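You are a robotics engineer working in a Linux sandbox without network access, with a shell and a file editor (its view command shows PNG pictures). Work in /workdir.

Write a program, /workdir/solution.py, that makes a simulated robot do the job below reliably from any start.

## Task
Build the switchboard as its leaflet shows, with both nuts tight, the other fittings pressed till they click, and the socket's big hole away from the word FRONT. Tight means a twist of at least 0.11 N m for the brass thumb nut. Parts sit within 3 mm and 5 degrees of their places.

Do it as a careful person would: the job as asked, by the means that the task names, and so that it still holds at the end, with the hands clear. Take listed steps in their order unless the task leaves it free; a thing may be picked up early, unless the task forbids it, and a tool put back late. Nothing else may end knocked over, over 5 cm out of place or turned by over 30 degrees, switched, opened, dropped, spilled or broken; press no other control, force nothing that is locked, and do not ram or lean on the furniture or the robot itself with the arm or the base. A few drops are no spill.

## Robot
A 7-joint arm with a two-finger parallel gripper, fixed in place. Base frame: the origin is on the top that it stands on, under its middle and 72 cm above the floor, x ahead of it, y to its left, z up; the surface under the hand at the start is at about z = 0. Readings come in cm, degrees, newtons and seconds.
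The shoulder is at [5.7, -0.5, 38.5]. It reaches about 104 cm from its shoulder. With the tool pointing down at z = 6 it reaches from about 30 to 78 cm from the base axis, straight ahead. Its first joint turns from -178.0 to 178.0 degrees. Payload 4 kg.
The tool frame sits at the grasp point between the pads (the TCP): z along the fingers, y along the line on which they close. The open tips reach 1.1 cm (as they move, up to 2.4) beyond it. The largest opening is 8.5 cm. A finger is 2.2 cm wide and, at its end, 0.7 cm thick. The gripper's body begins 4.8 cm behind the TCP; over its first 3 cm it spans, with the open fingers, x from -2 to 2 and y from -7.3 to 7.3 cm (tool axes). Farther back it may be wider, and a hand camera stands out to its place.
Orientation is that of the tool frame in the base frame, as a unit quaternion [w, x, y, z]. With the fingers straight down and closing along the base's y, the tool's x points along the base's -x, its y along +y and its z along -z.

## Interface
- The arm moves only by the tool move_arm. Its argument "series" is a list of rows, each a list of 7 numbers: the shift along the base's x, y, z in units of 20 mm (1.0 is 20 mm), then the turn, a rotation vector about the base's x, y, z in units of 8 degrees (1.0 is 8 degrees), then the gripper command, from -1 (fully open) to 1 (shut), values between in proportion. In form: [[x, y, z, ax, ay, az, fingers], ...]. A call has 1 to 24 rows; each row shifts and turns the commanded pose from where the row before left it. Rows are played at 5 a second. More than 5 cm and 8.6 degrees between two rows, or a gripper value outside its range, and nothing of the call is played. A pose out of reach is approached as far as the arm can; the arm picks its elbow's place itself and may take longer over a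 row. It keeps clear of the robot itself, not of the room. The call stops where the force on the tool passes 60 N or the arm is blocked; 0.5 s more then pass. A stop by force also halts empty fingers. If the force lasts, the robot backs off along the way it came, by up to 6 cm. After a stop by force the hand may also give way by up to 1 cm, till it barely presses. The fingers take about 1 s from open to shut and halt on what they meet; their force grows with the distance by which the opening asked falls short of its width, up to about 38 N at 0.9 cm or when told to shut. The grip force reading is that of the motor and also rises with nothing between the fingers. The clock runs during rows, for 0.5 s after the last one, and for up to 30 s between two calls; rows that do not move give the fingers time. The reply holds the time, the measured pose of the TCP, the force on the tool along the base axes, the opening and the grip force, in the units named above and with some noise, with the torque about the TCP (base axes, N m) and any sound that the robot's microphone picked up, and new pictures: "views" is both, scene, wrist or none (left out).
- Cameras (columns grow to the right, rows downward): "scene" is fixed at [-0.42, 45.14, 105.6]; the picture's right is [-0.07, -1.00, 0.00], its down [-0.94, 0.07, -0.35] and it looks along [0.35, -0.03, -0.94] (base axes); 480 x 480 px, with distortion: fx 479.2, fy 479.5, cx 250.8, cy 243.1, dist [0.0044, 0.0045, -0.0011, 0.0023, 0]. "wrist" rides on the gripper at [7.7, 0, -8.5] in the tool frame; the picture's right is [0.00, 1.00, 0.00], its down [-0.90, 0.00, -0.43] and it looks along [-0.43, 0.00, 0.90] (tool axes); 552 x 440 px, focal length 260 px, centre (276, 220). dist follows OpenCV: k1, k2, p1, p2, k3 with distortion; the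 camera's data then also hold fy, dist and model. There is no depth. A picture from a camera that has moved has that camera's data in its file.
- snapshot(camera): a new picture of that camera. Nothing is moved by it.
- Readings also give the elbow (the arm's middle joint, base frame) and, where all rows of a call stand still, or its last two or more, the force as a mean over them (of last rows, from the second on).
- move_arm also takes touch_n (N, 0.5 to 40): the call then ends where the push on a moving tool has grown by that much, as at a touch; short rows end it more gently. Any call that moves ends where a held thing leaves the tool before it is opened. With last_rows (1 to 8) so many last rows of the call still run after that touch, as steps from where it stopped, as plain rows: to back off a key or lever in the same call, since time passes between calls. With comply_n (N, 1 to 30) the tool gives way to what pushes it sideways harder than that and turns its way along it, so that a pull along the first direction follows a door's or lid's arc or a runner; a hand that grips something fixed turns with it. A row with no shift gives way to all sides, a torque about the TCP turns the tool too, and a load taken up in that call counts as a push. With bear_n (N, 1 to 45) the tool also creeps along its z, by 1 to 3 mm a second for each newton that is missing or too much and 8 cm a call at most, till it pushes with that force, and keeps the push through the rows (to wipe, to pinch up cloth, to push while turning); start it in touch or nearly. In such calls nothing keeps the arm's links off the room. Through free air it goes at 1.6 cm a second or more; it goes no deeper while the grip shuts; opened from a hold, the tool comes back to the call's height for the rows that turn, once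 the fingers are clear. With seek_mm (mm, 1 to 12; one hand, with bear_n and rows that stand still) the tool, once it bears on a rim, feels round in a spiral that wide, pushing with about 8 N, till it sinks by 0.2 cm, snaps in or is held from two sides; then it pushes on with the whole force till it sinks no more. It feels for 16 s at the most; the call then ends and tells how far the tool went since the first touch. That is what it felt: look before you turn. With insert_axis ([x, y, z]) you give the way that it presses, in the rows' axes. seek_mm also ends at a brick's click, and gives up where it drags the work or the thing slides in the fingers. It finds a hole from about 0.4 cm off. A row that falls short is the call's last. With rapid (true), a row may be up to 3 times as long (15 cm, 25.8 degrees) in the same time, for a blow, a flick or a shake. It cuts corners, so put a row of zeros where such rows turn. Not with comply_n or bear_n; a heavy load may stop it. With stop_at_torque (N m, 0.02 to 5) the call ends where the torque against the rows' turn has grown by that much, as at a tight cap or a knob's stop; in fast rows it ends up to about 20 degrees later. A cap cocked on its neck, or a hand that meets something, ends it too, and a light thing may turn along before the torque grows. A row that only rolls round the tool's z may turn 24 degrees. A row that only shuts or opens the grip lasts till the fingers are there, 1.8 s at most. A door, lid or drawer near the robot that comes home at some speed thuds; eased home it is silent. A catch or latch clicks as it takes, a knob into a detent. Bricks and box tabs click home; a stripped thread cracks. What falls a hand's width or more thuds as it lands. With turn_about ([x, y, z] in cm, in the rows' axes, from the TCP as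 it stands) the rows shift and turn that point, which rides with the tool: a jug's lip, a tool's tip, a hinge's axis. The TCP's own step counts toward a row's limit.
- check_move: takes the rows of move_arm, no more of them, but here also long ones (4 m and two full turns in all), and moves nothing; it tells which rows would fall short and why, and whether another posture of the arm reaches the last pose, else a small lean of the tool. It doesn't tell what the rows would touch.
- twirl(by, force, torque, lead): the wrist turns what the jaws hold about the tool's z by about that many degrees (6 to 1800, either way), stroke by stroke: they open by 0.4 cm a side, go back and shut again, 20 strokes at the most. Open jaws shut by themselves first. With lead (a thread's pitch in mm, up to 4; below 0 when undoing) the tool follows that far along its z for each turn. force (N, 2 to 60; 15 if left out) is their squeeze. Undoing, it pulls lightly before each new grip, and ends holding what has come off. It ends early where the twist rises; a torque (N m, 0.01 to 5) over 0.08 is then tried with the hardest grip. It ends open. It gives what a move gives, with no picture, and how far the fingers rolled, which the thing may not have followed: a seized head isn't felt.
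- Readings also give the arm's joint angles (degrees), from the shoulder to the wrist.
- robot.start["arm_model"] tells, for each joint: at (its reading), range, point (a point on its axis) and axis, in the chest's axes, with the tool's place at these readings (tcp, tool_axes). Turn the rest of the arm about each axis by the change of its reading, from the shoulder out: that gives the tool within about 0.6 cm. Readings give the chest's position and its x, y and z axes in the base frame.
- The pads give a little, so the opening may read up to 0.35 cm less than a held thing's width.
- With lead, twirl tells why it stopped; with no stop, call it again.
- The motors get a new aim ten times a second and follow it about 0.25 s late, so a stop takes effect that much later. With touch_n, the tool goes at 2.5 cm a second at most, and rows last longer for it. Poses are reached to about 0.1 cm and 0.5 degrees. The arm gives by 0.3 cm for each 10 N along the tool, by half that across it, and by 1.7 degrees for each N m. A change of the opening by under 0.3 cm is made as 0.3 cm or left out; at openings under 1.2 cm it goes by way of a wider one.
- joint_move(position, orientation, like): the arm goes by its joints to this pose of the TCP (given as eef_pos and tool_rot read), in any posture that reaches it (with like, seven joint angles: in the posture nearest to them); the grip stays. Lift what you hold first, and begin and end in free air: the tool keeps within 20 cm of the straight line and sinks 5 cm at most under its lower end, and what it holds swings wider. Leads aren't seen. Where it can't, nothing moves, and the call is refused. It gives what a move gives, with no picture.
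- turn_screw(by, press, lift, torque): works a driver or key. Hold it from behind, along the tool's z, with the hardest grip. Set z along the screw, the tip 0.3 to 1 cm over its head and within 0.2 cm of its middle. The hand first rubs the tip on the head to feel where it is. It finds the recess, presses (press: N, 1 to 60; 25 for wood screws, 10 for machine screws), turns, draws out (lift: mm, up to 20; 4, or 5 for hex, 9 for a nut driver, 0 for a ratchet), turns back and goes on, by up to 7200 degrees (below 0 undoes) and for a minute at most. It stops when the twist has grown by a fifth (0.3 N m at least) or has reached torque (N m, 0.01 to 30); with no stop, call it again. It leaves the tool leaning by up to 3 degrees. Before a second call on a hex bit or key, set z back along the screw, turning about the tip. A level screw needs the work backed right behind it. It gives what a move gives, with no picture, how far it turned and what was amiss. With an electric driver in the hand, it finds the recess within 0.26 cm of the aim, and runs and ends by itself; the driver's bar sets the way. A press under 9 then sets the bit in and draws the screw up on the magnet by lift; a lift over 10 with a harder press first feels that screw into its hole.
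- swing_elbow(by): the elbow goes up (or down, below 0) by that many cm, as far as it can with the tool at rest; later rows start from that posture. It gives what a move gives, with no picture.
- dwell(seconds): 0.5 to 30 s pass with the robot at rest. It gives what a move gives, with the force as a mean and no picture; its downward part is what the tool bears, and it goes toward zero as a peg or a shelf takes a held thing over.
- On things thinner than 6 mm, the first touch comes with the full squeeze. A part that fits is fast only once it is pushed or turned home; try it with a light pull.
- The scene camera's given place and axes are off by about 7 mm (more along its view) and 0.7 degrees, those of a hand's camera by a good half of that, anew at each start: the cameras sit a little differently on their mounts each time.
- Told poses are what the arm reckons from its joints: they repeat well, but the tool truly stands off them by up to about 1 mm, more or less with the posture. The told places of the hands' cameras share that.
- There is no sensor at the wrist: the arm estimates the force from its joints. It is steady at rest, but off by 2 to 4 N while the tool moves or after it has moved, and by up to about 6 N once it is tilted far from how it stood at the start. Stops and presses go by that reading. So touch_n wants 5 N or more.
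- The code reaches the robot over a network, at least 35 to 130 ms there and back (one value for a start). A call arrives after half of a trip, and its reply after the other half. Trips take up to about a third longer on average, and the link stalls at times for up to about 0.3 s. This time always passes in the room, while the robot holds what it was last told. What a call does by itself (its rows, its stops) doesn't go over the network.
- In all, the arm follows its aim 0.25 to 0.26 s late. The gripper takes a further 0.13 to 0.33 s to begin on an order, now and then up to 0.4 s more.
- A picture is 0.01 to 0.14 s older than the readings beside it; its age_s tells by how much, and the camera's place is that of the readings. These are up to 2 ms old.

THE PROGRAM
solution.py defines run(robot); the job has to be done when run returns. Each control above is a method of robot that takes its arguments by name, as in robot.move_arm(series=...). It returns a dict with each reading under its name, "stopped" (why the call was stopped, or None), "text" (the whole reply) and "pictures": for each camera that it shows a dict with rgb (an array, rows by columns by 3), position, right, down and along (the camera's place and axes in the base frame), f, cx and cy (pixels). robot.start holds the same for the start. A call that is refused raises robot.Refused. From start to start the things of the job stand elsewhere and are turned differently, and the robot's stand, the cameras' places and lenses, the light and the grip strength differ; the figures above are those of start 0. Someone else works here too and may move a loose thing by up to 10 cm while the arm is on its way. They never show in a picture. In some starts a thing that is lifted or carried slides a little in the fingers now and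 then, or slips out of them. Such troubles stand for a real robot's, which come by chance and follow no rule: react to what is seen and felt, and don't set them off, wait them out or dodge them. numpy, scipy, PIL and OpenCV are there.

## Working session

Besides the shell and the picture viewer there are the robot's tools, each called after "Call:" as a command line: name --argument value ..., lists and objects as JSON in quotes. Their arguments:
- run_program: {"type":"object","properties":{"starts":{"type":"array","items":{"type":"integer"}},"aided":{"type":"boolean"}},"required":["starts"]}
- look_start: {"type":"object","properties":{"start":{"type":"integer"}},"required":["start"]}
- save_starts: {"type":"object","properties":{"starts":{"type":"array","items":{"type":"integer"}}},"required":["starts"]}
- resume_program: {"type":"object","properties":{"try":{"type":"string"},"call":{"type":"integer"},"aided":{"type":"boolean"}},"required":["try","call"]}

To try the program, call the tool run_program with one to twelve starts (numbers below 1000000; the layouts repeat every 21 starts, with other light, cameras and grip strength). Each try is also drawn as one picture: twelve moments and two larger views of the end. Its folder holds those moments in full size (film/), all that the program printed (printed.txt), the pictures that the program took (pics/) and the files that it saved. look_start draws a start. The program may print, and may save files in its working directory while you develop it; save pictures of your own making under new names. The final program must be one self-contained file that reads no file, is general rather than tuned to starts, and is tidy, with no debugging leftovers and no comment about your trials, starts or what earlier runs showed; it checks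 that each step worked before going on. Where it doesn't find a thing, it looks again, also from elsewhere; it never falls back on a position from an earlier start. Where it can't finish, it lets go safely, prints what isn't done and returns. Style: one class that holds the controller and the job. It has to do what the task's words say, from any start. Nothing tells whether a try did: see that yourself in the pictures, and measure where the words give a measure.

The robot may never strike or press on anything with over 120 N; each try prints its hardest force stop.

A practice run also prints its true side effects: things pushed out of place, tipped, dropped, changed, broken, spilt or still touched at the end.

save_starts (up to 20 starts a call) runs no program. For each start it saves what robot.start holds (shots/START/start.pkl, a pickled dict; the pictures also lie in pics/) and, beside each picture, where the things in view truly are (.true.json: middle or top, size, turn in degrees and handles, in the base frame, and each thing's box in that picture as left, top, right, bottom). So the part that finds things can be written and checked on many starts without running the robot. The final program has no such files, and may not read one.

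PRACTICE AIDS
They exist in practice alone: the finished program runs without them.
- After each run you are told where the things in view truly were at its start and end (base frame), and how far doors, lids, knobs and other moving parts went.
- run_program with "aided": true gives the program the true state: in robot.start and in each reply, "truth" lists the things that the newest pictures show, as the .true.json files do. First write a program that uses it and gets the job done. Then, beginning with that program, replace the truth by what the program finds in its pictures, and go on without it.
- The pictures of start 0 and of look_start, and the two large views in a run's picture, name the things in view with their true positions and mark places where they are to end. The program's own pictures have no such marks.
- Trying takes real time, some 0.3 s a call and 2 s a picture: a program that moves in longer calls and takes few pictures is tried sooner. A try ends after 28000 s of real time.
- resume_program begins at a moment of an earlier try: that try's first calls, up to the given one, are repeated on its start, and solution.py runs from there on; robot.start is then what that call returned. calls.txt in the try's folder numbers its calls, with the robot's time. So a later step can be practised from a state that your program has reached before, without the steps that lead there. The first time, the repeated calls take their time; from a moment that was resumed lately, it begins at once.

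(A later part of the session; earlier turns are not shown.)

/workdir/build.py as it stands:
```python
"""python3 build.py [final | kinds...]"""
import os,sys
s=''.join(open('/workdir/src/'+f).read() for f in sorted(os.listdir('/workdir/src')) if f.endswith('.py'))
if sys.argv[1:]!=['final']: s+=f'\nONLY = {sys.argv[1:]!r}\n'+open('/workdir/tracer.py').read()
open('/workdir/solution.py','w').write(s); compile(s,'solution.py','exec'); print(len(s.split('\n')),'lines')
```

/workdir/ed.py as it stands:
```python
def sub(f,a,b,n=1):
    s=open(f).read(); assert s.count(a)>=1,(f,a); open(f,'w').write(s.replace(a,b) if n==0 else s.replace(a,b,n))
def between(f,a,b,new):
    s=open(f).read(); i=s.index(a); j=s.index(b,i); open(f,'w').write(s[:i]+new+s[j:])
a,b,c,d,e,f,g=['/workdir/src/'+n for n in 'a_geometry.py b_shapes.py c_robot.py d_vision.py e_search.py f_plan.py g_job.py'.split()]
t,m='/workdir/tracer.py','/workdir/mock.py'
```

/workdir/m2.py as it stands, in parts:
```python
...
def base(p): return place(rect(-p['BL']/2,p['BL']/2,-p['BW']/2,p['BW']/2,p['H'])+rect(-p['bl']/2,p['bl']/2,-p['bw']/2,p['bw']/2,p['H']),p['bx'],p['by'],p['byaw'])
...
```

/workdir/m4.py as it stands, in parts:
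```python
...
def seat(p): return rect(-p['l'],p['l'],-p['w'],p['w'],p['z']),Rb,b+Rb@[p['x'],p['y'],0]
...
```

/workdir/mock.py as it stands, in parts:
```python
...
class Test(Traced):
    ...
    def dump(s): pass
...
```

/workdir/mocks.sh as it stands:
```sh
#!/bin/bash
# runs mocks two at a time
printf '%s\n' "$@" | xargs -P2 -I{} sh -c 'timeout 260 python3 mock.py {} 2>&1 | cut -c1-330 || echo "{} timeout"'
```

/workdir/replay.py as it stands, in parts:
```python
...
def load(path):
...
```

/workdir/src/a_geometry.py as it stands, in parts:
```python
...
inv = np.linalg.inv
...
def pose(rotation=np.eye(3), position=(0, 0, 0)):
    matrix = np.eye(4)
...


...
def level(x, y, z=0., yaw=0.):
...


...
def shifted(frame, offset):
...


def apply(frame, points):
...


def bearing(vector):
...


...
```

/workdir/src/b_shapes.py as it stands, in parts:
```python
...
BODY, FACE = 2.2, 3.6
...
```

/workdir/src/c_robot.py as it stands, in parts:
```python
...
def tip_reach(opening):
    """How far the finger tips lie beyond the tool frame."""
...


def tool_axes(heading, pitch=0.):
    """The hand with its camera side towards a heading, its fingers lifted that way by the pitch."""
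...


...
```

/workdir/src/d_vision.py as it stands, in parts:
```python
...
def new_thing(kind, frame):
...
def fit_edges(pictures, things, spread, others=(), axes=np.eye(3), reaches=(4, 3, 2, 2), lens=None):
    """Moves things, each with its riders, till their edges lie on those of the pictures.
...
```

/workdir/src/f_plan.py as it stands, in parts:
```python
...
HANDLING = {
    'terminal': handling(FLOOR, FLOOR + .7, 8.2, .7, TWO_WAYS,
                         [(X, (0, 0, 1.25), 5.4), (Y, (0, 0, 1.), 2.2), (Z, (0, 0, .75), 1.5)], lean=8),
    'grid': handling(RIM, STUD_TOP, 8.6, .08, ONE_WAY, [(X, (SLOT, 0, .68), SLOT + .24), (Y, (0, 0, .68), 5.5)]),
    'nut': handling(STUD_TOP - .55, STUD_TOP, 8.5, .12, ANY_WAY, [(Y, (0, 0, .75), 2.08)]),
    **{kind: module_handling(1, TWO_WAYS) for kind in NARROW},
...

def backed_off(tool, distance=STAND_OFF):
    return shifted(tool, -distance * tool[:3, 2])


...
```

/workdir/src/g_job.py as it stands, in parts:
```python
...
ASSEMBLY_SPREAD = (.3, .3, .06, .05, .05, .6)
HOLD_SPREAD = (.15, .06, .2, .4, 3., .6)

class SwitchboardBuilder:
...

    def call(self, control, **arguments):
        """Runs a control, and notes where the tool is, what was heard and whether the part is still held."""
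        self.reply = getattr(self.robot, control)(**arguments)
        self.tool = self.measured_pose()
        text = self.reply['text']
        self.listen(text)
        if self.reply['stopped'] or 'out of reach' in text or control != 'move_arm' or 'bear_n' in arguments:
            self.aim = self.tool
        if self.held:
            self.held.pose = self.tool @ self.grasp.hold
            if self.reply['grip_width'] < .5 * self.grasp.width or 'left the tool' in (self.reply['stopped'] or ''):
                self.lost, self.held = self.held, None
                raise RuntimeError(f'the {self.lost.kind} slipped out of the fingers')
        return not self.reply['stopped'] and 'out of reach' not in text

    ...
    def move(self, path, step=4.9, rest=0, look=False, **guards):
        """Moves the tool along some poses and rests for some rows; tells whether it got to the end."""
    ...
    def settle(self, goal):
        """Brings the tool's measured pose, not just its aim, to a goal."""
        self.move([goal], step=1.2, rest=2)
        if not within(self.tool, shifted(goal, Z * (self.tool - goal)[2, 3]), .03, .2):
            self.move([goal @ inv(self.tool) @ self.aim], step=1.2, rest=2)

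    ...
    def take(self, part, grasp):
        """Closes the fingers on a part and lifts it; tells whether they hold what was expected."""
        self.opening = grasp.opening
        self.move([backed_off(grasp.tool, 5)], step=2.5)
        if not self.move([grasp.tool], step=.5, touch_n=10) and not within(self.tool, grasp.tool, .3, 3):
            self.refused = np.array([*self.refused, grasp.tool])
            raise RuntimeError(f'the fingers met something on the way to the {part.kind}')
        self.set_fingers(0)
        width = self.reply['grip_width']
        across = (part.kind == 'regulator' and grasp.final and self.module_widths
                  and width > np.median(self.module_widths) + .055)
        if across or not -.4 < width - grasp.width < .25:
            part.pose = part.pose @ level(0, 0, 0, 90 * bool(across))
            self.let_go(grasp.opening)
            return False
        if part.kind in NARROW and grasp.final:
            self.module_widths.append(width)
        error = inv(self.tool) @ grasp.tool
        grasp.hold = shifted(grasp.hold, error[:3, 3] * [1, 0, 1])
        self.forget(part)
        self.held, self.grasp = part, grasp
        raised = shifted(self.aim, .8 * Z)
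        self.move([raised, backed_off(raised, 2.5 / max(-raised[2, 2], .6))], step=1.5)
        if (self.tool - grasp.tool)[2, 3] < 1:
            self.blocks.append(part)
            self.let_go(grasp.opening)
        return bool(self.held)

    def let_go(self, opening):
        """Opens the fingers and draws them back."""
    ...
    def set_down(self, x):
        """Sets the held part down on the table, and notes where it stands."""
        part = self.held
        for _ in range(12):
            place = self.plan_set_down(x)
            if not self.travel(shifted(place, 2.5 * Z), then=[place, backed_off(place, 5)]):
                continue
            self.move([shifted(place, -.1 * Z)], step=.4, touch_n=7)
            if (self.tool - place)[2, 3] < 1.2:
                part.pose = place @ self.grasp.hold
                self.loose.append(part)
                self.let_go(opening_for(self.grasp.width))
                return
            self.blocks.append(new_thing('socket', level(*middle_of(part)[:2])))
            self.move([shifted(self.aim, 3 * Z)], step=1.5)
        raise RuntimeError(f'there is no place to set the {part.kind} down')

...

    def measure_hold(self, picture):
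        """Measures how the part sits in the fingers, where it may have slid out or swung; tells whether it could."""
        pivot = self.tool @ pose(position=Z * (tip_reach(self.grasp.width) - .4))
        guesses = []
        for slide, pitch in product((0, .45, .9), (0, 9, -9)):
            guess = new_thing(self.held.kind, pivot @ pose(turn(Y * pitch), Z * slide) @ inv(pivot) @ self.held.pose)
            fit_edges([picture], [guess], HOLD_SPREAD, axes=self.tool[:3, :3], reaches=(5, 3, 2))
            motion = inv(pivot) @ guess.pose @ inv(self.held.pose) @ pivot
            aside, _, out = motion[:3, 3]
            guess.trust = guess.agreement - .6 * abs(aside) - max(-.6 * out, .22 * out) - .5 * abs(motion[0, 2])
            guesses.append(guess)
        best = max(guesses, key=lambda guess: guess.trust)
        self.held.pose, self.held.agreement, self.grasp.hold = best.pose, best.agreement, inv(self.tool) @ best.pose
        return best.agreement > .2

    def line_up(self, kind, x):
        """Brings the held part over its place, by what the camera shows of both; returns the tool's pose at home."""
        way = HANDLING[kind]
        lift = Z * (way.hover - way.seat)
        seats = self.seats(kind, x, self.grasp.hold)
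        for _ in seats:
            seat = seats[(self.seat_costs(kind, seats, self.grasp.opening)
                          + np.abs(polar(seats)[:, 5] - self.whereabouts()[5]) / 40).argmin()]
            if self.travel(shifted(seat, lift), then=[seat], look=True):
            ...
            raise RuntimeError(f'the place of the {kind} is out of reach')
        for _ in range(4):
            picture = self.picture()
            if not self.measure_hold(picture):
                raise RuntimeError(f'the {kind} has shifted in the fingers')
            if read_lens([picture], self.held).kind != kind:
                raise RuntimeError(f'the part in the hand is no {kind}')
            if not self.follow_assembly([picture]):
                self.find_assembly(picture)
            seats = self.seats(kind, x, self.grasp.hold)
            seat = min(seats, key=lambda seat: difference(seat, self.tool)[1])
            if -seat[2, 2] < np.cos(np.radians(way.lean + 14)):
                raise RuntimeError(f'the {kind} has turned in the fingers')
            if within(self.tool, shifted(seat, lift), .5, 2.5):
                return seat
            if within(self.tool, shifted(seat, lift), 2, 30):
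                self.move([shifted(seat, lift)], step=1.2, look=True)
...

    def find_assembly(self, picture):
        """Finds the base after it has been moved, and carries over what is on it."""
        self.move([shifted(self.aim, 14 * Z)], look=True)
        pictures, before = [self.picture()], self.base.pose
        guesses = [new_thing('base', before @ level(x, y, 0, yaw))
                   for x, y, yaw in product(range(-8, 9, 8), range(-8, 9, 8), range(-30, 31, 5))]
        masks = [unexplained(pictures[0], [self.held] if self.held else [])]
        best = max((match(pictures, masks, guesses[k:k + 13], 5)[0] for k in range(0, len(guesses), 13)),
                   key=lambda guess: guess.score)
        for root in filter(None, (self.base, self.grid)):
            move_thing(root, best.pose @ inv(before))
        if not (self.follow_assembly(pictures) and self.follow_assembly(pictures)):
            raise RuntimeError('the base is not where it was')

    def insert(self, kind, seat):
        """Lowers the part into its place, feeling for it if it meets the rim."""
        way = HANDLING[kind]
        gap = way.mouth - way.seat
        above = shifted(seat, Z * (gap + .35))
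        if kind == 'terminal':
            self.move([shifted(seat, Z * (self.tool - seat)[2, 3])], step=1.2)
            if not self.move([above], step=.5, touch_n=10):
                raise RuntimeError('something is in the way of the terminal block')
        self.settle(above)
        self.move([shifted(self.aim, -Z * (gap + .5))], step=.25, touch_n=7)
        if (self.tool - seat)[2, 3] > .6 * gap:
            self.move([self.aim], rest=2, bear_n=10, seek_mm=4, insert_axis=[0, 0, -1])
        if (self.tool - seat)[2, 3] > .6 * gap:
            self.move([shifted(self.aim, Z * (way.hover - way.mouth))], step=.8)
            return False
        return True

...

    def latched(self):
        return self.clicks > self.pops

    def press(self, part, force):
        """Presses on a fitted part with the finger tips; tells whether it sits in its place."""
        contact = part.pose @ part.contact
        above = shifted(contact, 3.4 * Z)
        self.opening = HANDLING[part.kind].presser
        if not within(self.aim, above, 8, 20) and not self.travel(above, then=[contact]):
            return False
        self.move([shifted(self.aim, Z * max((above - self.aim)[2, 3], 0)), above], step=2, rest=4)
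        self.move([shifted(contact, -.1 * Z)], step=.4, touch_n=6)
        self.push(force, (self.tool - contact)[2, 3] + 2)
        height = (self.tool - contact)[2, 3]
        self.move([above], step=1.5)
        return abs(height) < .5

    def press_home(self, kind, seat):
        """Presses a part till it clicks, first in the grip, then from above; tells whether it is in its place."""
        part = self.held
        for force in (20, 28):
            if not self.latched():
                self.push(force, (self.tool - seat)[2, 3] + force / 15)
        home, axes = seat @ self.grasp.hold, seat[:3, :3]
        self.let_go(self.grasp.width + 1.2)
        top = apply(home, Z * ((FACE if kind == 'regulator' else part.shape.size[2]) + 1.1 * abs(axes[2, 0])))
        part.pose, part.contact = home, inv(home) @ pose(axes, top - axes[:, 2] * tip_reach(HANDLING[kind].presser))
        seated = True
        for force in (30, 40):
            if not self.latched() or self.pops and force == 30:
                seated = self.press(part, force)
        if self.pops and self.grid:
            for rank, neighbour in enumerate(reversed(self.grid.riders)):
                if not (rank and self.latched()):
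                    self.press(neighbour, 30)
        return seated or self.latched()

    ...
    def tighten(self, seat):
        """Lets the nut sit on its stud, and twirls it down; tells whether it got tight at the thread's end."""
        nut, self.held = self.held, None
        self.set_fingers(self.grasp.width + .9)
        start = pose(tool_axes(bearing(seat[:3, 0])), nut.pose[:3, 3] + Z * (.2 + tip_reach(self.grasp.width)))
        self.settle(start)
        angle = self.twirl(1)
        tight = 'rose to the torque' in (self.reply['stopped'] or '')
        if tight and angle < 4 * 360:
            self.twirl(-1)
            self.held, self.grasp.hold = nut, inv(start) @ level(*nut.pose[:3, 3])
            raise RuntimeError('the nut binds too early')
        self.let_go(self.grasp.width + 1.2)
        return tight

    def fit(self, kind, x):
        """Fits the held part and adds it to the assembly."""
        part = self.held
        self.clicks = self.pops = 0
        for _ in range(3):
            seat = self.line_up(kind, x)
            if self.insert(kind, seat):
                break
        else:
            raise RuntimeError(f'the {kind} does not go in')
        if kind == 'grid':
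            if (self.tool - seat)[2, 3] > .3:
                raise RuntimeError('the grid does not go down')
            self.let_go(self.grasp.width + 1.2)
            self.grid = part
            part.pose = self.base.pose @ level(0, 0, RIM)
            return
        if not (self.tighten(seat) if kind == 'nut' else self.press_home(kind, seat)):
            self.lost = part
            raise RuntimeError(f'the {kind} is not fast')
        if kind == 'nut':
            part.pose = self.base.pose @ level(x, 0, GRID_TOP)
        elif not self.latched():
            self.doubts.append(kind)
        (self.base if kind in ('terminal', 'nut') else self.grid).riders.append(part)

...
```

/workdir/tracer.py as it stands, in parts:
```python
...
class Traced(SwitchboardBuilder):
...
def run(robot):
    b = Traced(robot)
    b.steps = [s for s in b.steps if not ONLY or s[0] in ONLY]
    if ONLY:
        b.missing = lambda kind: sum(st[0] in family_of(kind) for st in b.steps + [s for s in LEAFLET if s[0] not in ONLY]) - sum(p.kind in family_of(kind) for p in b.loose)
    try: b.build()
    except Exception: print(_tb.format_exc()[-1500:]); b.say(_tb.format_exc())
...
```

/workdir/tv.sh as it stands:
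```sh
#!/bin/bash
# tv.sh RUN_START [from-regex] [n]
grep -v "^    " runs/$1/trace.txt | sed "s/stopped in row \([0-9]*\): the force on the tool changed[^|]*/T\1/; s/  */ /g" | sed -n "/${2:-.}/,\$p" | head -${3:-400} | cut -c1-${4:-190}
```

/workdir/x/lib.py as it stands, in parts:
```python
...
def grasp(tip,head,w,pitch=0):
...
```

```bash
cd /workdir && cat > e37.py <<'E'
from ed import *
sub(g, "HOLD_SPREAD = (.15, .06, .2, .4, 3., .6)", "HOLD_SPREAD = (.15, .06, .1, .4, 1.5, .6)")
sub(g, """        grasp.hold = shifted(grasp.hold, error[:3, 3] * [1, 0, 1])
""", """        grasp.hold = grasp.first_hold = shifted(grasp.hold, error[:3, 3] * [1, 0, 1])
""")
between(g, "    def measure_hold(", "    def line_up(", '''    def measure_hold(self, picture):
        """Measures how the part sits in the fingers, where it may have slid; tells whether it could."""
        pivot = self.tool @ pose(position=Z * (tip_reach(self.grasp.width) - .4))
        start, axes = self.tool @ self.grasp.first_hold, tool_axes(bearing(self.tool[:3, 0]))
        guesses = []
        for offset in product((0, .3, -.3), (0,), (0, .45, .9)):
            guess = new_thing(self.held.kind, shifted(start, axes @ offset))
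            fit_edges([picture], [guess], HOLD_SPREAD, axes=axes, reaches=(5, 3, 2))
            motion = inv(pivot) @ guess.pose @ inv(start) @ pivot
            aside, _, out = motion[:3, 3]
            guess.trust = guess.agreement - .38 * abs(aside) - max(-.6 * out, .33 * out) - .5 * abs(motion[0, 2])
            guesses.append(guess)
        best = max(guesses, key=lambda guess: guess.trust)
        self.held.pose, self.held.agreement, self.grasp.hold = best.pose, best.agreement, inv(self.tool) @ best.pose
        return best.agreement > .2

''')
sub(g, "self.find_assembly(picture)", "self.find_assembly()")
sub(g, "def find_assembly(self, picture):", "def find_assembly(self):")
between(g, "    def insert(", "    def latched(", '''    def height_over(self, frame):
        return self.tool[2, 3] - frame[2, 3]

    def feel_for_place(self):
        self.move([self.aim], rest=2, bear_n=10, seek_mm=4, insert_axis=[0, 0, -1])

    def insert(self, kind, seat):
        """Lowers the part into its place, feeling for it if it meets the rim; tells whether it went in.

        The terminal block's rim is too low to feel, so it counts as in only once it has clicked.
        """
        way = HANDLING[kind]
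        gap = way.mouth - way.seat
        above = shifted(seat, Z * (gap + .35))
        if kind == 'terminal':
            self.move([shifted(seat, Z * self.height_over(seat))], step=1.2)
            if not self.move([above], step=.5, touch_n=10):
                raise RuntimeError('something is in the way of the terminal block')
        self.settle(above)
        self.move([shifted(self.aim, -Z * (gap + .5))], step=.25, touch_n=7)
        if self.height_over(seat) > .6 * gap:
            self.feel_for_place()
        entered = self.height_over(seat) <= .6 * gap
        if entered and kind == 'terminal' and not self.push_in_grip(seat, (20, 28)):
            self.feel_for_place()
            entered = self.push_in_grip(seat, (28,))
        if not entered:
            self.move([shifted(self.aim, Z * (way.hover - way.mouth))], step=.8)
        return entered

    def push(self, force, depth):
        """Pushes down till the force is there, then eases off."""
        if self.move([shifted(self.aim, -Z * depth)], step=.15, touch_n=force):
            self.move([self.tool], rest=1)

    def push_in_grip(self, seat, forces):
        """Pushes the held part with growing force; tells whether it has clicked."""
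        for force in forces:
            if not self.latched():
                self.push(force, self.height_over(seat) + force / 15)
        return self.latched()

''')
sub(g, """        self.push(force, (self.tool - contact)[2, 3] + 2)
        height = (self.tool - contact)[2, 3]
""", """        self.push(force, self.height_over(contact) + 2)
        height = self.height_over(contact)
""")
between(g, """        part = self.held
        for force in (20, 28):""", "        seated = True", """        part = self.held
        if self.height_over(seat) < .6:
            self.push_in_grip(seat, (20, 28))
        part.pose = seat @ self.grasp.hold
        part.contact = inv(part.pose) @ pressing_pose(part, seat[:3, :3])
        self.let_go(self.grasp.width + 1.2)
""")
sub(g, "if (self.tool - seat)[2, 3] > .3:", "if self.height_over(seat) > .3:")
sub(g, "if (self.tool - place)[2, 3] < 1.2:", "if self.height_over(place) < 1.2:")
sub(g, "if (self.tool - grasp.tool)[2, 3] < 1:", "if self.height_over(grasp.tool) < 1:")
sub(g, "shifted(goal, Z * (self.tool - goal)[2, 3])", "shifted(goal, Z * self.height_over(goal))")
sub(g, """    def height_over(self, frame):
        return self.tool[2, 3] - frame[2, 3]

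""", "")
sub(g, "    def call(self, control", """    def height_over(self, frame):
        return self.tool[2, 3] - frame[2, 3]

    def call(self, control""")
sub(g, "            self.held, self.grasp.hold = nut, inv(start) @ level(*nut.pose[:3, 3])\n", "            self.held = nut\n            self.grasp.hold = self.grasp.first_hold = inv(start) @ level(*nut.pose[:3, 3])\n")
sub(f, "def backed_off(", '''def pressing_pose(part, axes):
    """The tool's pose, with these axes, in which the lower edge of the finger tips rests on the middle of a part."""
    top = apply(part.pose, Z * (FACE if part.kind == 'regulator' else part.shape.size[2]))
    rise = axes[2, 0]
    offset = np.clip(rise / .14, -1, 1) * .9
    tips = top + axes[:, 0] * offset + Z * (1.1 - abs(offset)) * abs(rise)
    return pose(axes, tips - axes[:, 2] * tip_reach(HANDLING[part.kind].presser))


def backed_off(''')
E
PYTHONPATH=. python3 e37.py; python3 build.py; grep -n "lift" src/e_search.py src/g_job.py; grep -n "(self.tool - " src/g_job.py; cat mock.py
```

```text
1911 lines
src/e_search.py:34:def find_long(kind, pictures, others, centre, radius, lift=0.):
src/e_search.py:41:    points, views = plan_view(pictures, layers, centre, radius + 16, lift + shape.high[solids, 2].max(), cell)
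src/e_search.py:59:            thing = match(*views, [new_thing(kind, level(*points[peak][:2], lift, yaw + flip + change))
src/e_search.py:66:def find_spots(pictures, masks, centre, radius, lift=0.):
src/e_search.py:70:    points, views = plan_view(pictures, layers, centre, radius + 6, lift + .8, cell)
src/e_search.py:143:def identify(pictures, masks, others, point, kinds, tumbled=False, lift=0.):
src/e_search.py:151:    guesses = [new_thing(kind, level(*point[:2], lift, yaw) @ resting(kind, tilt))
src/g_job.py:460:        """Closes the fingers on a part and lifts it; tells whether they hold what was expected."""
src/g_job.py:563:        lift = Z * (way.hover - way.seat)
src/g_job.py:568:            if self.travel(shifted(seat, lift), then=[seat], look=True):
src/g_job.py:584:            if within(self.tool, shifted(seat, lift), .5, 2.5):
src/g_job.py:586:            if within(self.tool, shifted(seat, lift), 2, 30):
src/g_job.py:587:                self.move([shifted(seat, lift)], step=1.2, look=True)
src/g_job.py:588:            elif not self.travel(shifted(seat, lift), then=[seat], look=True):
from kin import *
import json
ONLY=[]
exec(open('/workdir/tracer.py').read())
MEAN={c:LOOKS[LOOKS[:,0]==c][0,2:5] for c in range(ANY)}; MEAN[ANY]=np.array([.1,-.03,-.1])
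def rgb_of(t): g=t[0]; return np.clip(np.exp([g+t[1],g,g-t[2]])-6,0,255)
def ik(q,G):
    for it in range(6):
        T,J,_=fk(q); er=err(T,G)
        if norm(er)<2e-3: break
        dq=np.degrees(J.T@np.linalg.solve(J@J.T+2e-5*np.eye(6),er)); q=q+dq*min(1,15/np.abs(dq).max())
    return q
class Mock:
    Refused=ZeroDivisionError
    def __init__(s,st,events=()):
        f,s.lens,s.wood,good=pickle.load(open(f'v/fit{st}.pkl','rb')); s.L=pickle.load(open(f,'rb')); s.things=truth(s.L)
        s.T=tool_of(s.L[0]); s.cmd=s.T.copy(); s.w=OPEN; s.t=0; s.held=None; s.start=s.L[0]; s.base=[t for t in s.things if t.kind=='base'][0]
        s.pics=0; s.cpu=time.process_time(); s.comp=0; s.events=list(events); s.rng=np.random.default_rng(1); s.lifts=0; s.warn=[]; s.q=np.array(s.L[0]['joint angles']); s.refusals=0; s.swings=0
    def render(s):
        k=1.5; cam=s.T@pose(np.array([[0,1,0],[-.9023,0,-.4311],[-.4311,0,.9023]]).T,CAMERA)
        P=SimpleNamespace(inverse=inv(cam@s.lens),focal=260*k,centre=np.array([276,220])*k-.5); H,W=int(440*k),int(552*k)
        im=np.tile(rgb_of(s.wood).astype(np.float32),(H,W,1)); zb=np.zeros((H,W),np.float32)
        extra=new_thing('nut',s.base.pose); extra.shape=build_shape([block(.3,.8,1.2,1.2,DARK,x,-3.4) for x in np.linspace(-1.2,1.2,6)])
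        for t in s.things+[extra]:
            sh=t.shape; C=apply(P.inverse@t.pose,sh.corners); px=project(P,apply(t.pose,sh.corners)); N=sh.normals@(P.inverse@t.pose)[:3,:3].T; Nw=sh.normals@t.pose[:3,:3].T
            for i in range(len(N)):
                a,b=sh.face_start[i:i+2]; d=N[i]@C[a]
                if d>=0 or C[a:b,2].min()<1: continue
                lo=np.clip(np.floor(px[a:b].min(0)).astype(int),0,[W,H]); hi=np.clip(np.ceil(px[a:b].max(0)).astype(int)+1,0,[W,H])
                if (hi<=lo).any(): continue
                m=cv2.fillConvexPoly(np.zeros((hi-lo)[::-1],np.uint8),subpixels(px[a:b]-lo),255,cv2.LINE_8,4)>127
                iz=(N[i,0]*(np.arange(lo[0],hi[0])-P.centre[0])/P.focal+(N[i,1]*(np.arange(lo[1],hi[1])-P.centre[1])/P.focal)[:,None]+N[i,2])/d*(1+1e-4*sh.face_owner[i])
                sl=np.s_[lo[1]:hi[1],lo[0]:hi[0]]; m&=iz>zb[sl]; zb[sl][m]=iz[m]
                im[sl][m]=rgb_of(s.wood+MEAN[sh.colours[sh.face_owner[i]]]+[.1+.45*(Nw[i,2]-1)+.12*Nw[i,0]+.06*Nw[i,1]-.3*(t.kind=='base' and sh.face_owner[i]==1),0,0])
        im=cv2.resize(cv2.GaussianBlur(im,(0,0),.8),(552,440),interpolation=cv2.INTER_AREA)
        return dict(rgb=np.clip(im,0,255).astype(np.uint8),position=cam[:3,3],right=cam[:3,0],down=cam[:3,1],along=cam[:3,2],f=260,cx=276,cy=220)
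    def reply(s,stopped=None,text='',views=None):
        q=Rotation.from_matrix(s.T[:3,:3]).as_quat(); s.t+=.6
        o=dict(t=round(s.t,1),eef_pos=s.T[:3,3].round(2).tolist(),tool_rot=[q[3],*q[:3]],grip_width=round(s.w,2),stopped=stopped,text=text,ft_force='',pictures={'wrist':s.render()} if views else {}); o['joint angles']=s.q.round(1).tolist(); o['elbow']=fk(s.q)[2][3]
        s.pics+=bool(views); s.cpu=time.process_time(); return o
    def tick(s): d=time.process_time()-s.cpu; s.t+=d; s.comp+=d
    def step(s,T,r): return pose(turn(np.array(r[3:6])*8)@T[:3,:3],T[:3,3]+np.array(r[:3])*2)
    def arm(s,q,A,B):
        n=1+int(max(np.array(difference(A,B))/(5,9))); r=turn_between(A,B); Q=[]
        for k in range(1,n+1):
            G=pose(turn(r*k/n)@A[:3,:3],A[:3,3]+(B-A)[:3,3]*k/n); q=ik(q,G); Q.append(q)
        P=fk(q)[2][None,1:]
        bad=(np.abs(Q)>(175,126,175,145,175,117,175)).any() or not 24.3<norm(B[:3,3]-HAND*B[:3,2]-SHOULDER)<73.3
        hb=hand_balls(s.w); sr=lambda B:(stand_room(apply(B,hb[:,:3]))-hb[:,3]).min(); body=sr(B)<min(-.1,sr(A)-.02) or stand_room(P[-1,2])<6
        return Q[-1],'joint at its end' if bad else 'body' if body else ''
    def check_move(s,series):
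        s.tick(); T=s.cmd; q=s.q; why=''; assert len(series)<=24
        for r in series: B=s.step(T,r); q,w=s.arm(q,T,B); why=why or w; T=B
        s.cpu=time.process_time(); s.refusals+=bool(why); return dict(text='falls short '+why if why else 'every row is in reach')
    def swing_elbow(s,by):
        s.tick(); s.t+=.7; s.swings+=1
        for _ in range(150):
            P,A,E=links(s.q); J=np.c_[np.cross(A,E[:3,3]-P)/100,A].T; n=np.linalg.svd(J)[2][-1]; g=np.cross(A[:2],P[2]-P[:2])[:,2]@n[:2]
            if abs(g)<2 : break
            s.q=ik(s.q+np.sign(g)*n,s.T)
        return s.reply()
    def support(s,t):
        loc=inv(s.base.pose)@t.pose
        if abs(loc[1,3])<3 and abs(loc[0,3])<14:
            near=min(np.hypot(loc[0,3]-x,loc[1,3]) for k,x in LEAFLET if k==t.kind)
            return (HANDLING[t.kind].seat if near<.22 else HANDLING[t.kind].mouth),near<.22
        return 0,False
    def settle(s,t):
        z,_=s.support(t)
        if z and _: x=min((x for k,x in LEAFLET if k==t.kind),key=lambda x:abs((inv(s.base.pose)@t.pose)[0,3]-x)); t.pose=s.base.pose@level(x,0,0,0 if t.pose[:3,0]@s.base.pose[:3,0]>0 else 180)
        if z: t.pose[2,3]=z; return
        best=max((resting(t.kind,r) for r,_ in rests_of(t.kind)),key=lambda R:R[2,:3]@t.pose[2,:3]); D=t.pose[:3,:3]@best[:3,:3].T
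        t.pose=level(*middle_of(t)[:2],0,bearing(D[:,0]))@best
    def fingers(s,g):
        w=OPEN/2*(1-g)
        if s.held and w>s.w+.1: s.settle(s.held); s.held=None
        if s.held: return
        if w<s.w-.01:
            for t in s.things:
                if t.kind=='base' or norm(middle_of(t)-s.T[:3,3])>16 or getattr(t,'fast',0): continue
                G=np.array(list(product(np.linspace(-1.1,1.1,7),np.arange(-s.w/2,s.w/2,.02),tip_reach(2.5)-np.array([.1,.3,.6,1,2])))); loc=apply(inv(t.pose)@s.T,G)
                hit=inside(loc,t.shape.low,t.shape.high) if t.kind not in ROUND else (norm(loc[:,:2],axis=1)<t.shape.size[0]/2)&(loc[:,2]>0)&(loc[:,2]<t.shape.size[2])
                if hit.any():
                    h=inv(s.T)@t.pose; ys=G[hit,1]; width=np.ptp(ys)+.02
                    if t.kind not in ROUND:
                        i=np.abs(h[1,:3]).argmax(); v=np.cross(h[:3,i]*np.sign(h[1,i]),Y); c=np.array([0,(ys.max()+ys.min())/2,tip_reach(width)-.5])
                        if norm(v)>.05: width=t.shape.size[i]
                        h=pose(position=c)@pose(turn(np.degrees(v)))@pose(position=-c)@h
                    h[1,3]-=(ys.max()+ys.min())/2; s.held,s.hold,s.w=t,h,width-.02; t.pose=s.T@h; s.lifts+=1; s.carry=0; return
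        s.w=w
    def move_arm(s,series,views=None,touch_n=None,bear_n=None,**k):
        s.tick(); assert 1<=len(series)<=24; text=''; stopped=None
        for r in series:
            assert norm(r[:3])<=2.5 and norm(r[3:6])*8<=8.6 and -1<=r[6]<=1,r
            s.t+=max(.2,norm(r[:3])*2/2.5 if touch_n else 0)+(.6 if abs(OPEN/2*(1-r[6])-s.w)>.3 and not s.held and not any(r[:6]) else 0); B=s.step(s.cmd,r); s.q,w=s.arm(s.q,s.T,B); s.cmd=B; s.T=s.cmd.copy(); s.fingers(r[6])
            if w: s.warn.append(w)
            if s.held:
                t=s.held; t.pose=s.T@s.hold; z,ok=s.support(t); pen=z-apply(t.pose,t.shape.corners)[:,2].min(); s.carry+=norm(r[:3])*2
                if ('slip',s.lifts) in s.events and s.carry>10:
                    t.pose=pose(Rotation.random(random_state=s.lifts).as_matrix() if t.kind not in LONG else t.pose[:3,:3],t.pose[:3,3]); s.settle(t); s.held=None; s.w=0; stopped='the held thing left the tool'; break
                if pen>0:
                    s.T[2,3]+=pen; t.pose=s.T@s.hold
                    if not touch_n and pen>.3: s.warn.append(f'pen {t.kind} {pen:.2f}')
                    if touch_n and pen*22>touch_n:
                        stopped='touch'; s.cmd=s.T.copy()
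                        if touch_n>=20 and ok and not getattr(t,'fast',0): text='heard: snap'; t.fast=1
                        break
            if any(r[:6]):
                room=clearance(s.T[None],s.w,np.full((401,401,len(HEIGHTS)-1),99.,np.float32),[t for t in s.things if t is not s.held and t.pose[2,3]<3 and t.kind not in('base','grid','cover','terminal') and norm(middle_of(t)-s.T[:3,3])>4])[0]
                if room<-.2: s.warn.append(f'hit {s.T[:3,3]} {room:.1f}')
        if views and ('move',s.pics) in s.events:
            t=min(s.things,key=lambda t:norm(middle_of(t)-s.T[:3,3]) if t is not s.held else 99); t.pose=level(*middle_of(t)[:2]+[-4,6],0,25)@level(*-middle_of(t)[:2])@t.pose; s.warn.append('moved '+t.kind)
        return s.reply(stopped,text,views)
    def twirl(s,**k):
        s.tick(); s.t+=160; t=min((t for t in s.things if t.kind=='nut'),key=lambda t:norm(t.pose[:3,3]-s.T[:3,3])); t.pose[2,3]=6.4; t.fast=1; s.T=shifted(s.T,-.45*Z); d=s.rng.uniform(-200,0)-s.q[4]-s.q[6]; path=np.array([s.T@level(0,0,0,-a) for a in np.linspace(0,d,30)]); s.cmd=s.T=path[-1]
        for G in path: s.q=ik(s.q,G)
        return {**s.reply('the twist at the wrist rose to the torque asked for'), 'fingers rolled': 2180}
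    def joint_move(s,position,orientation,like): s.t+=4; s.warn.append('joint_move'); s.q=ik(ik(np.array(like),s.T),s.T); return s.reply()
ATTEMPTS=2
class Test(Traced):
    k=0
    def say(s,text): s.lines.append(text); s.out.write(text+'\n'); s.out.flush()
    def dump(s): pass
    def picture(s):
        s.k+=1
        if s.k<=8: return pic(s.robot.r.L[s.k],s.lens,s.wood)
        return super().picture()
    def update_map(s,pictures):
        if not hasattr(s,'P0'): s.P0=pictures[:8]
        super().update_map(s.P0)
if __name__=='__main__':
  for a in sys.argv[1:]:
    st,*ev=a.split(','); m=Mock(st,[({'s':'slip','m':'move'}[e[0]],int(e[1:])) for e in ev]); b=Test(m); b.out=open(f'v/trace{st}.txt','w')
    try: b.build()
    except Exception: print(_tb.format_exc())
    pickle.dump(b.free,open(f'v/free{st}.pkl','wb'))
    print('==',a,f't {m.t:.0f} compute {m.comp:.0f} calls {b.robot.n} pics {m.pics} lifts {m.lifts} refusals {m.refusals} noway {sum("travel() -> False" in l for l in b.lines)} swings {m.swings}',m.warn[:6],[t.kind for t in m.things if t.kind not in('base','grid') and not getattr(t,'fast',0)],flush=True)
```

```bash
cd /workdir && ./mocks.sh 6 12,s3 2>&1 | tail -5; python3 - <<'E'
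import glob, pickle, numpy as np
np.set_printoptions(precision=1, suppress=True)
for f in sorted(glob.glob('/workdir/runs/02[1-9]*/calls.pkl')):
    L = pickle.load(open(f, 'rb')); base = None
    for i, (n, k, o) in enumerate(L):
        for t in o.get('truth') or []:
            if t['name'].startswith('switchboard base'): base = t
        if 'left the tool' in (o.get('stopped') or '') and base:
            d = np.array(o['eef_pos']) - base['centre']; a = np.radians(base['yaw'])
            print(f[14:-10], i, 'in base frame', np.array([d[0]*np.cos(a)+d[1]*np.sin(a), -d[0]*np.sin(a)+d[1]*np.cos(a), o['eef_pos'][2]]), 'w', next(x[2]['grip_width'] for x in L[:i][::-1] if 'grip_width' in x[2]))
E
```

```text
The switchboard is built.
== 6 t 897 compute 56 calls 325 pics 49 lifts 20 refusals 3 noway 0 swings 11 [] []
Setback: the grid slipped out of the fingers.
The switchboard is built.
== 12,s3 t 926 compute 60 calls 328 pics 47 lifts 21 refusals 0 noway 0 swings 12 [] []
021_start0 41 in base frame [ 4.9 -9.7  5.8] w 2.57
021_start0 67 in base frame [22.4 -7.9  6.1] w 2.08
021_start6 267 in base frame [21.7 14.8 11. ] w 4.48
024_start1 41 in base frame [ 1.7 -6.3 11.4] w 2.56
024_start1 99 in base frame [ 3.4 -9.2 10.6] w 1.91
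024_start1 326 in base frame [  2.8 -12.   10.1] w 4.68
024_start3 250 in base frame [ -1.  -13.   14.4] w 4.49
024_start6 127 in base frame [12.8 13.8 13. ] w 4.48
024_start7 77 in base frame [-26.9  -4.5   6. ] w 1.96
027_start10 50 in base frame [ 2.3  0.5 11.2] w 2.55
027_start10 97 in base frame [21.5 -2.7  5.9] w 1.97
027_start11 42 in base frame [ 3.2 -9.9  6. ] w 2.44
027_start11 226 in base frame [-28.6 -11.7   6.6] w 4.49
027_start14 118 in base frame [-3.2 -6.6 14.2] w 4.47
027_start16 178 in base frame [-9.1 -2.8 16.4] w 4.47
027_start16 206 in base frame [-34.3  -7.4   8.9] w 3.89
027_start16 339 in base frame [-18.7 -14.5   5.1] w 3.59
027_start16 340 in base frame [-18.7 -14.6   5.5] w 0.08
027_start16 398 in base frame [-18.5   7.4   6.2] w 2.75
027_start5 167 in base frame [  8.9 -14.2  13.4] w 4.67
```

```bash
cd /workdir && cat > e38.py <<'E'
from ed import *
sub(t, "    b = Traced(robot)\n", "    b = Traced(robot); _pickle.dump(robot.start, open('start.pkl', 'wb'))\n")
E
PYTHONPATH=. python3 e38.py; python3 build.py; ./tv.sh 027_start16 "=== ('rocker', -7" 24 200
```

```text
1911 lines
===== ('rocker', -7.050000000000001) t=660.2
#154 t660 plan_grasp() -> grasp[ 76. 71. 3. 16. 2. -81.] fin0 p-16 sk0 w4.5 c128 
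 #155 swing q[ 74 49 20 86 -28 43 44]
#157 t666 travel() -> True P[16.97 69.78 9.58][ 16. 3. -80.] q[ 81 79 35 27 -50 84 -69] 
#157 t666 recognise() -> rocker[13.56 70.13 1.1 ] y-4.9 up0.05 ag0.92 tr1.47 
#157 t666 plan_grasp() -> grasp[ 76. 71. 3. 16. 3. -81.] fin0 p-16 sk0 w4.5 c125 
 #160 move_ {'touch_n': 10} z2.83 F[-0.4, -0.8, 1.5] w6.09 
#162 t673 take() -> True w4.47 [-2.64 -0. 2.72] rot[54.17 -0. -0. ]
#162 t673 plan_set_down(-7.050000000000001) -> P[10.36 33.77 3.38][ 66. 25. 111.] 
 #165 swing q[ 90 36 22 111 -22 37 -59]
#165 t681 unwind() -> True q[ 90 36 22 111 -22 37 -59]
#165 t681 travel() -> False P[10.36 33.77 5.88][ 66. 25. 111.] q[ 90 36 22 111 -22 37 -59] c96 max[ 81 88 33 116 56 84 185] end[ 6 88 -23 116 -56 37 185] room2@28/30 elbow[48. 4. 41.]
#165 t681 plan_set_down(-7.050000000000001) -> P[ 7.31 63.9 3.38][ 69. -15. 78.] 
#167 t688 travel() -> True P[ 7.31 63.9 5.88][ 69. -15. 78.] q[ 28 109 -73 81 21 24 94] 
 #168 move_ {'touch_n': 7} z3.59 F[1.4, -1.3, 3.5] w4.47 
#170 t694 plan_grasp() -> grasp[90. 65. 5. 0. -0. 50.] fin1 p0 sk0 w4.5 c4 
#172 t699 travel() -> True P[ 6.27 64.78 11.65][ 0. -0. 50.] q[ 81 64 -21 57 21 62 39] 
#172 t699 recognise() -> rocker[ 5.76 65.26 1.92] y-40.6 up1.00 ag0.78 tr1.34 
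#172 t699 plan_grasp() -> grasp[90. 65. 5. 0. -0. 49.] fin1 p0 sk0 w4.5 c1 
 #175 move_ {'touch_n': 10} z4.65 F[-2.3, -0.7, 1.2] w6.09 
#177 t706 take() -> True w4.47 [0.4 0. 4.65] rot[-0. 0. -0.]
 #179 move_ {} z16.36 F[-0.2, -0.4, -1.3] w2.08 heard: thud | stopped in row 10: the held thing left the tool; the commanded pose is now the measured one
!! #179 t709 travel: the rocker slipped out of the fingers
#181 t713 travel() -> True P[30.91 44.4 19.5 ][ 0. 0. -1.] q[57 40 -5 90 4 50 -4] 
```

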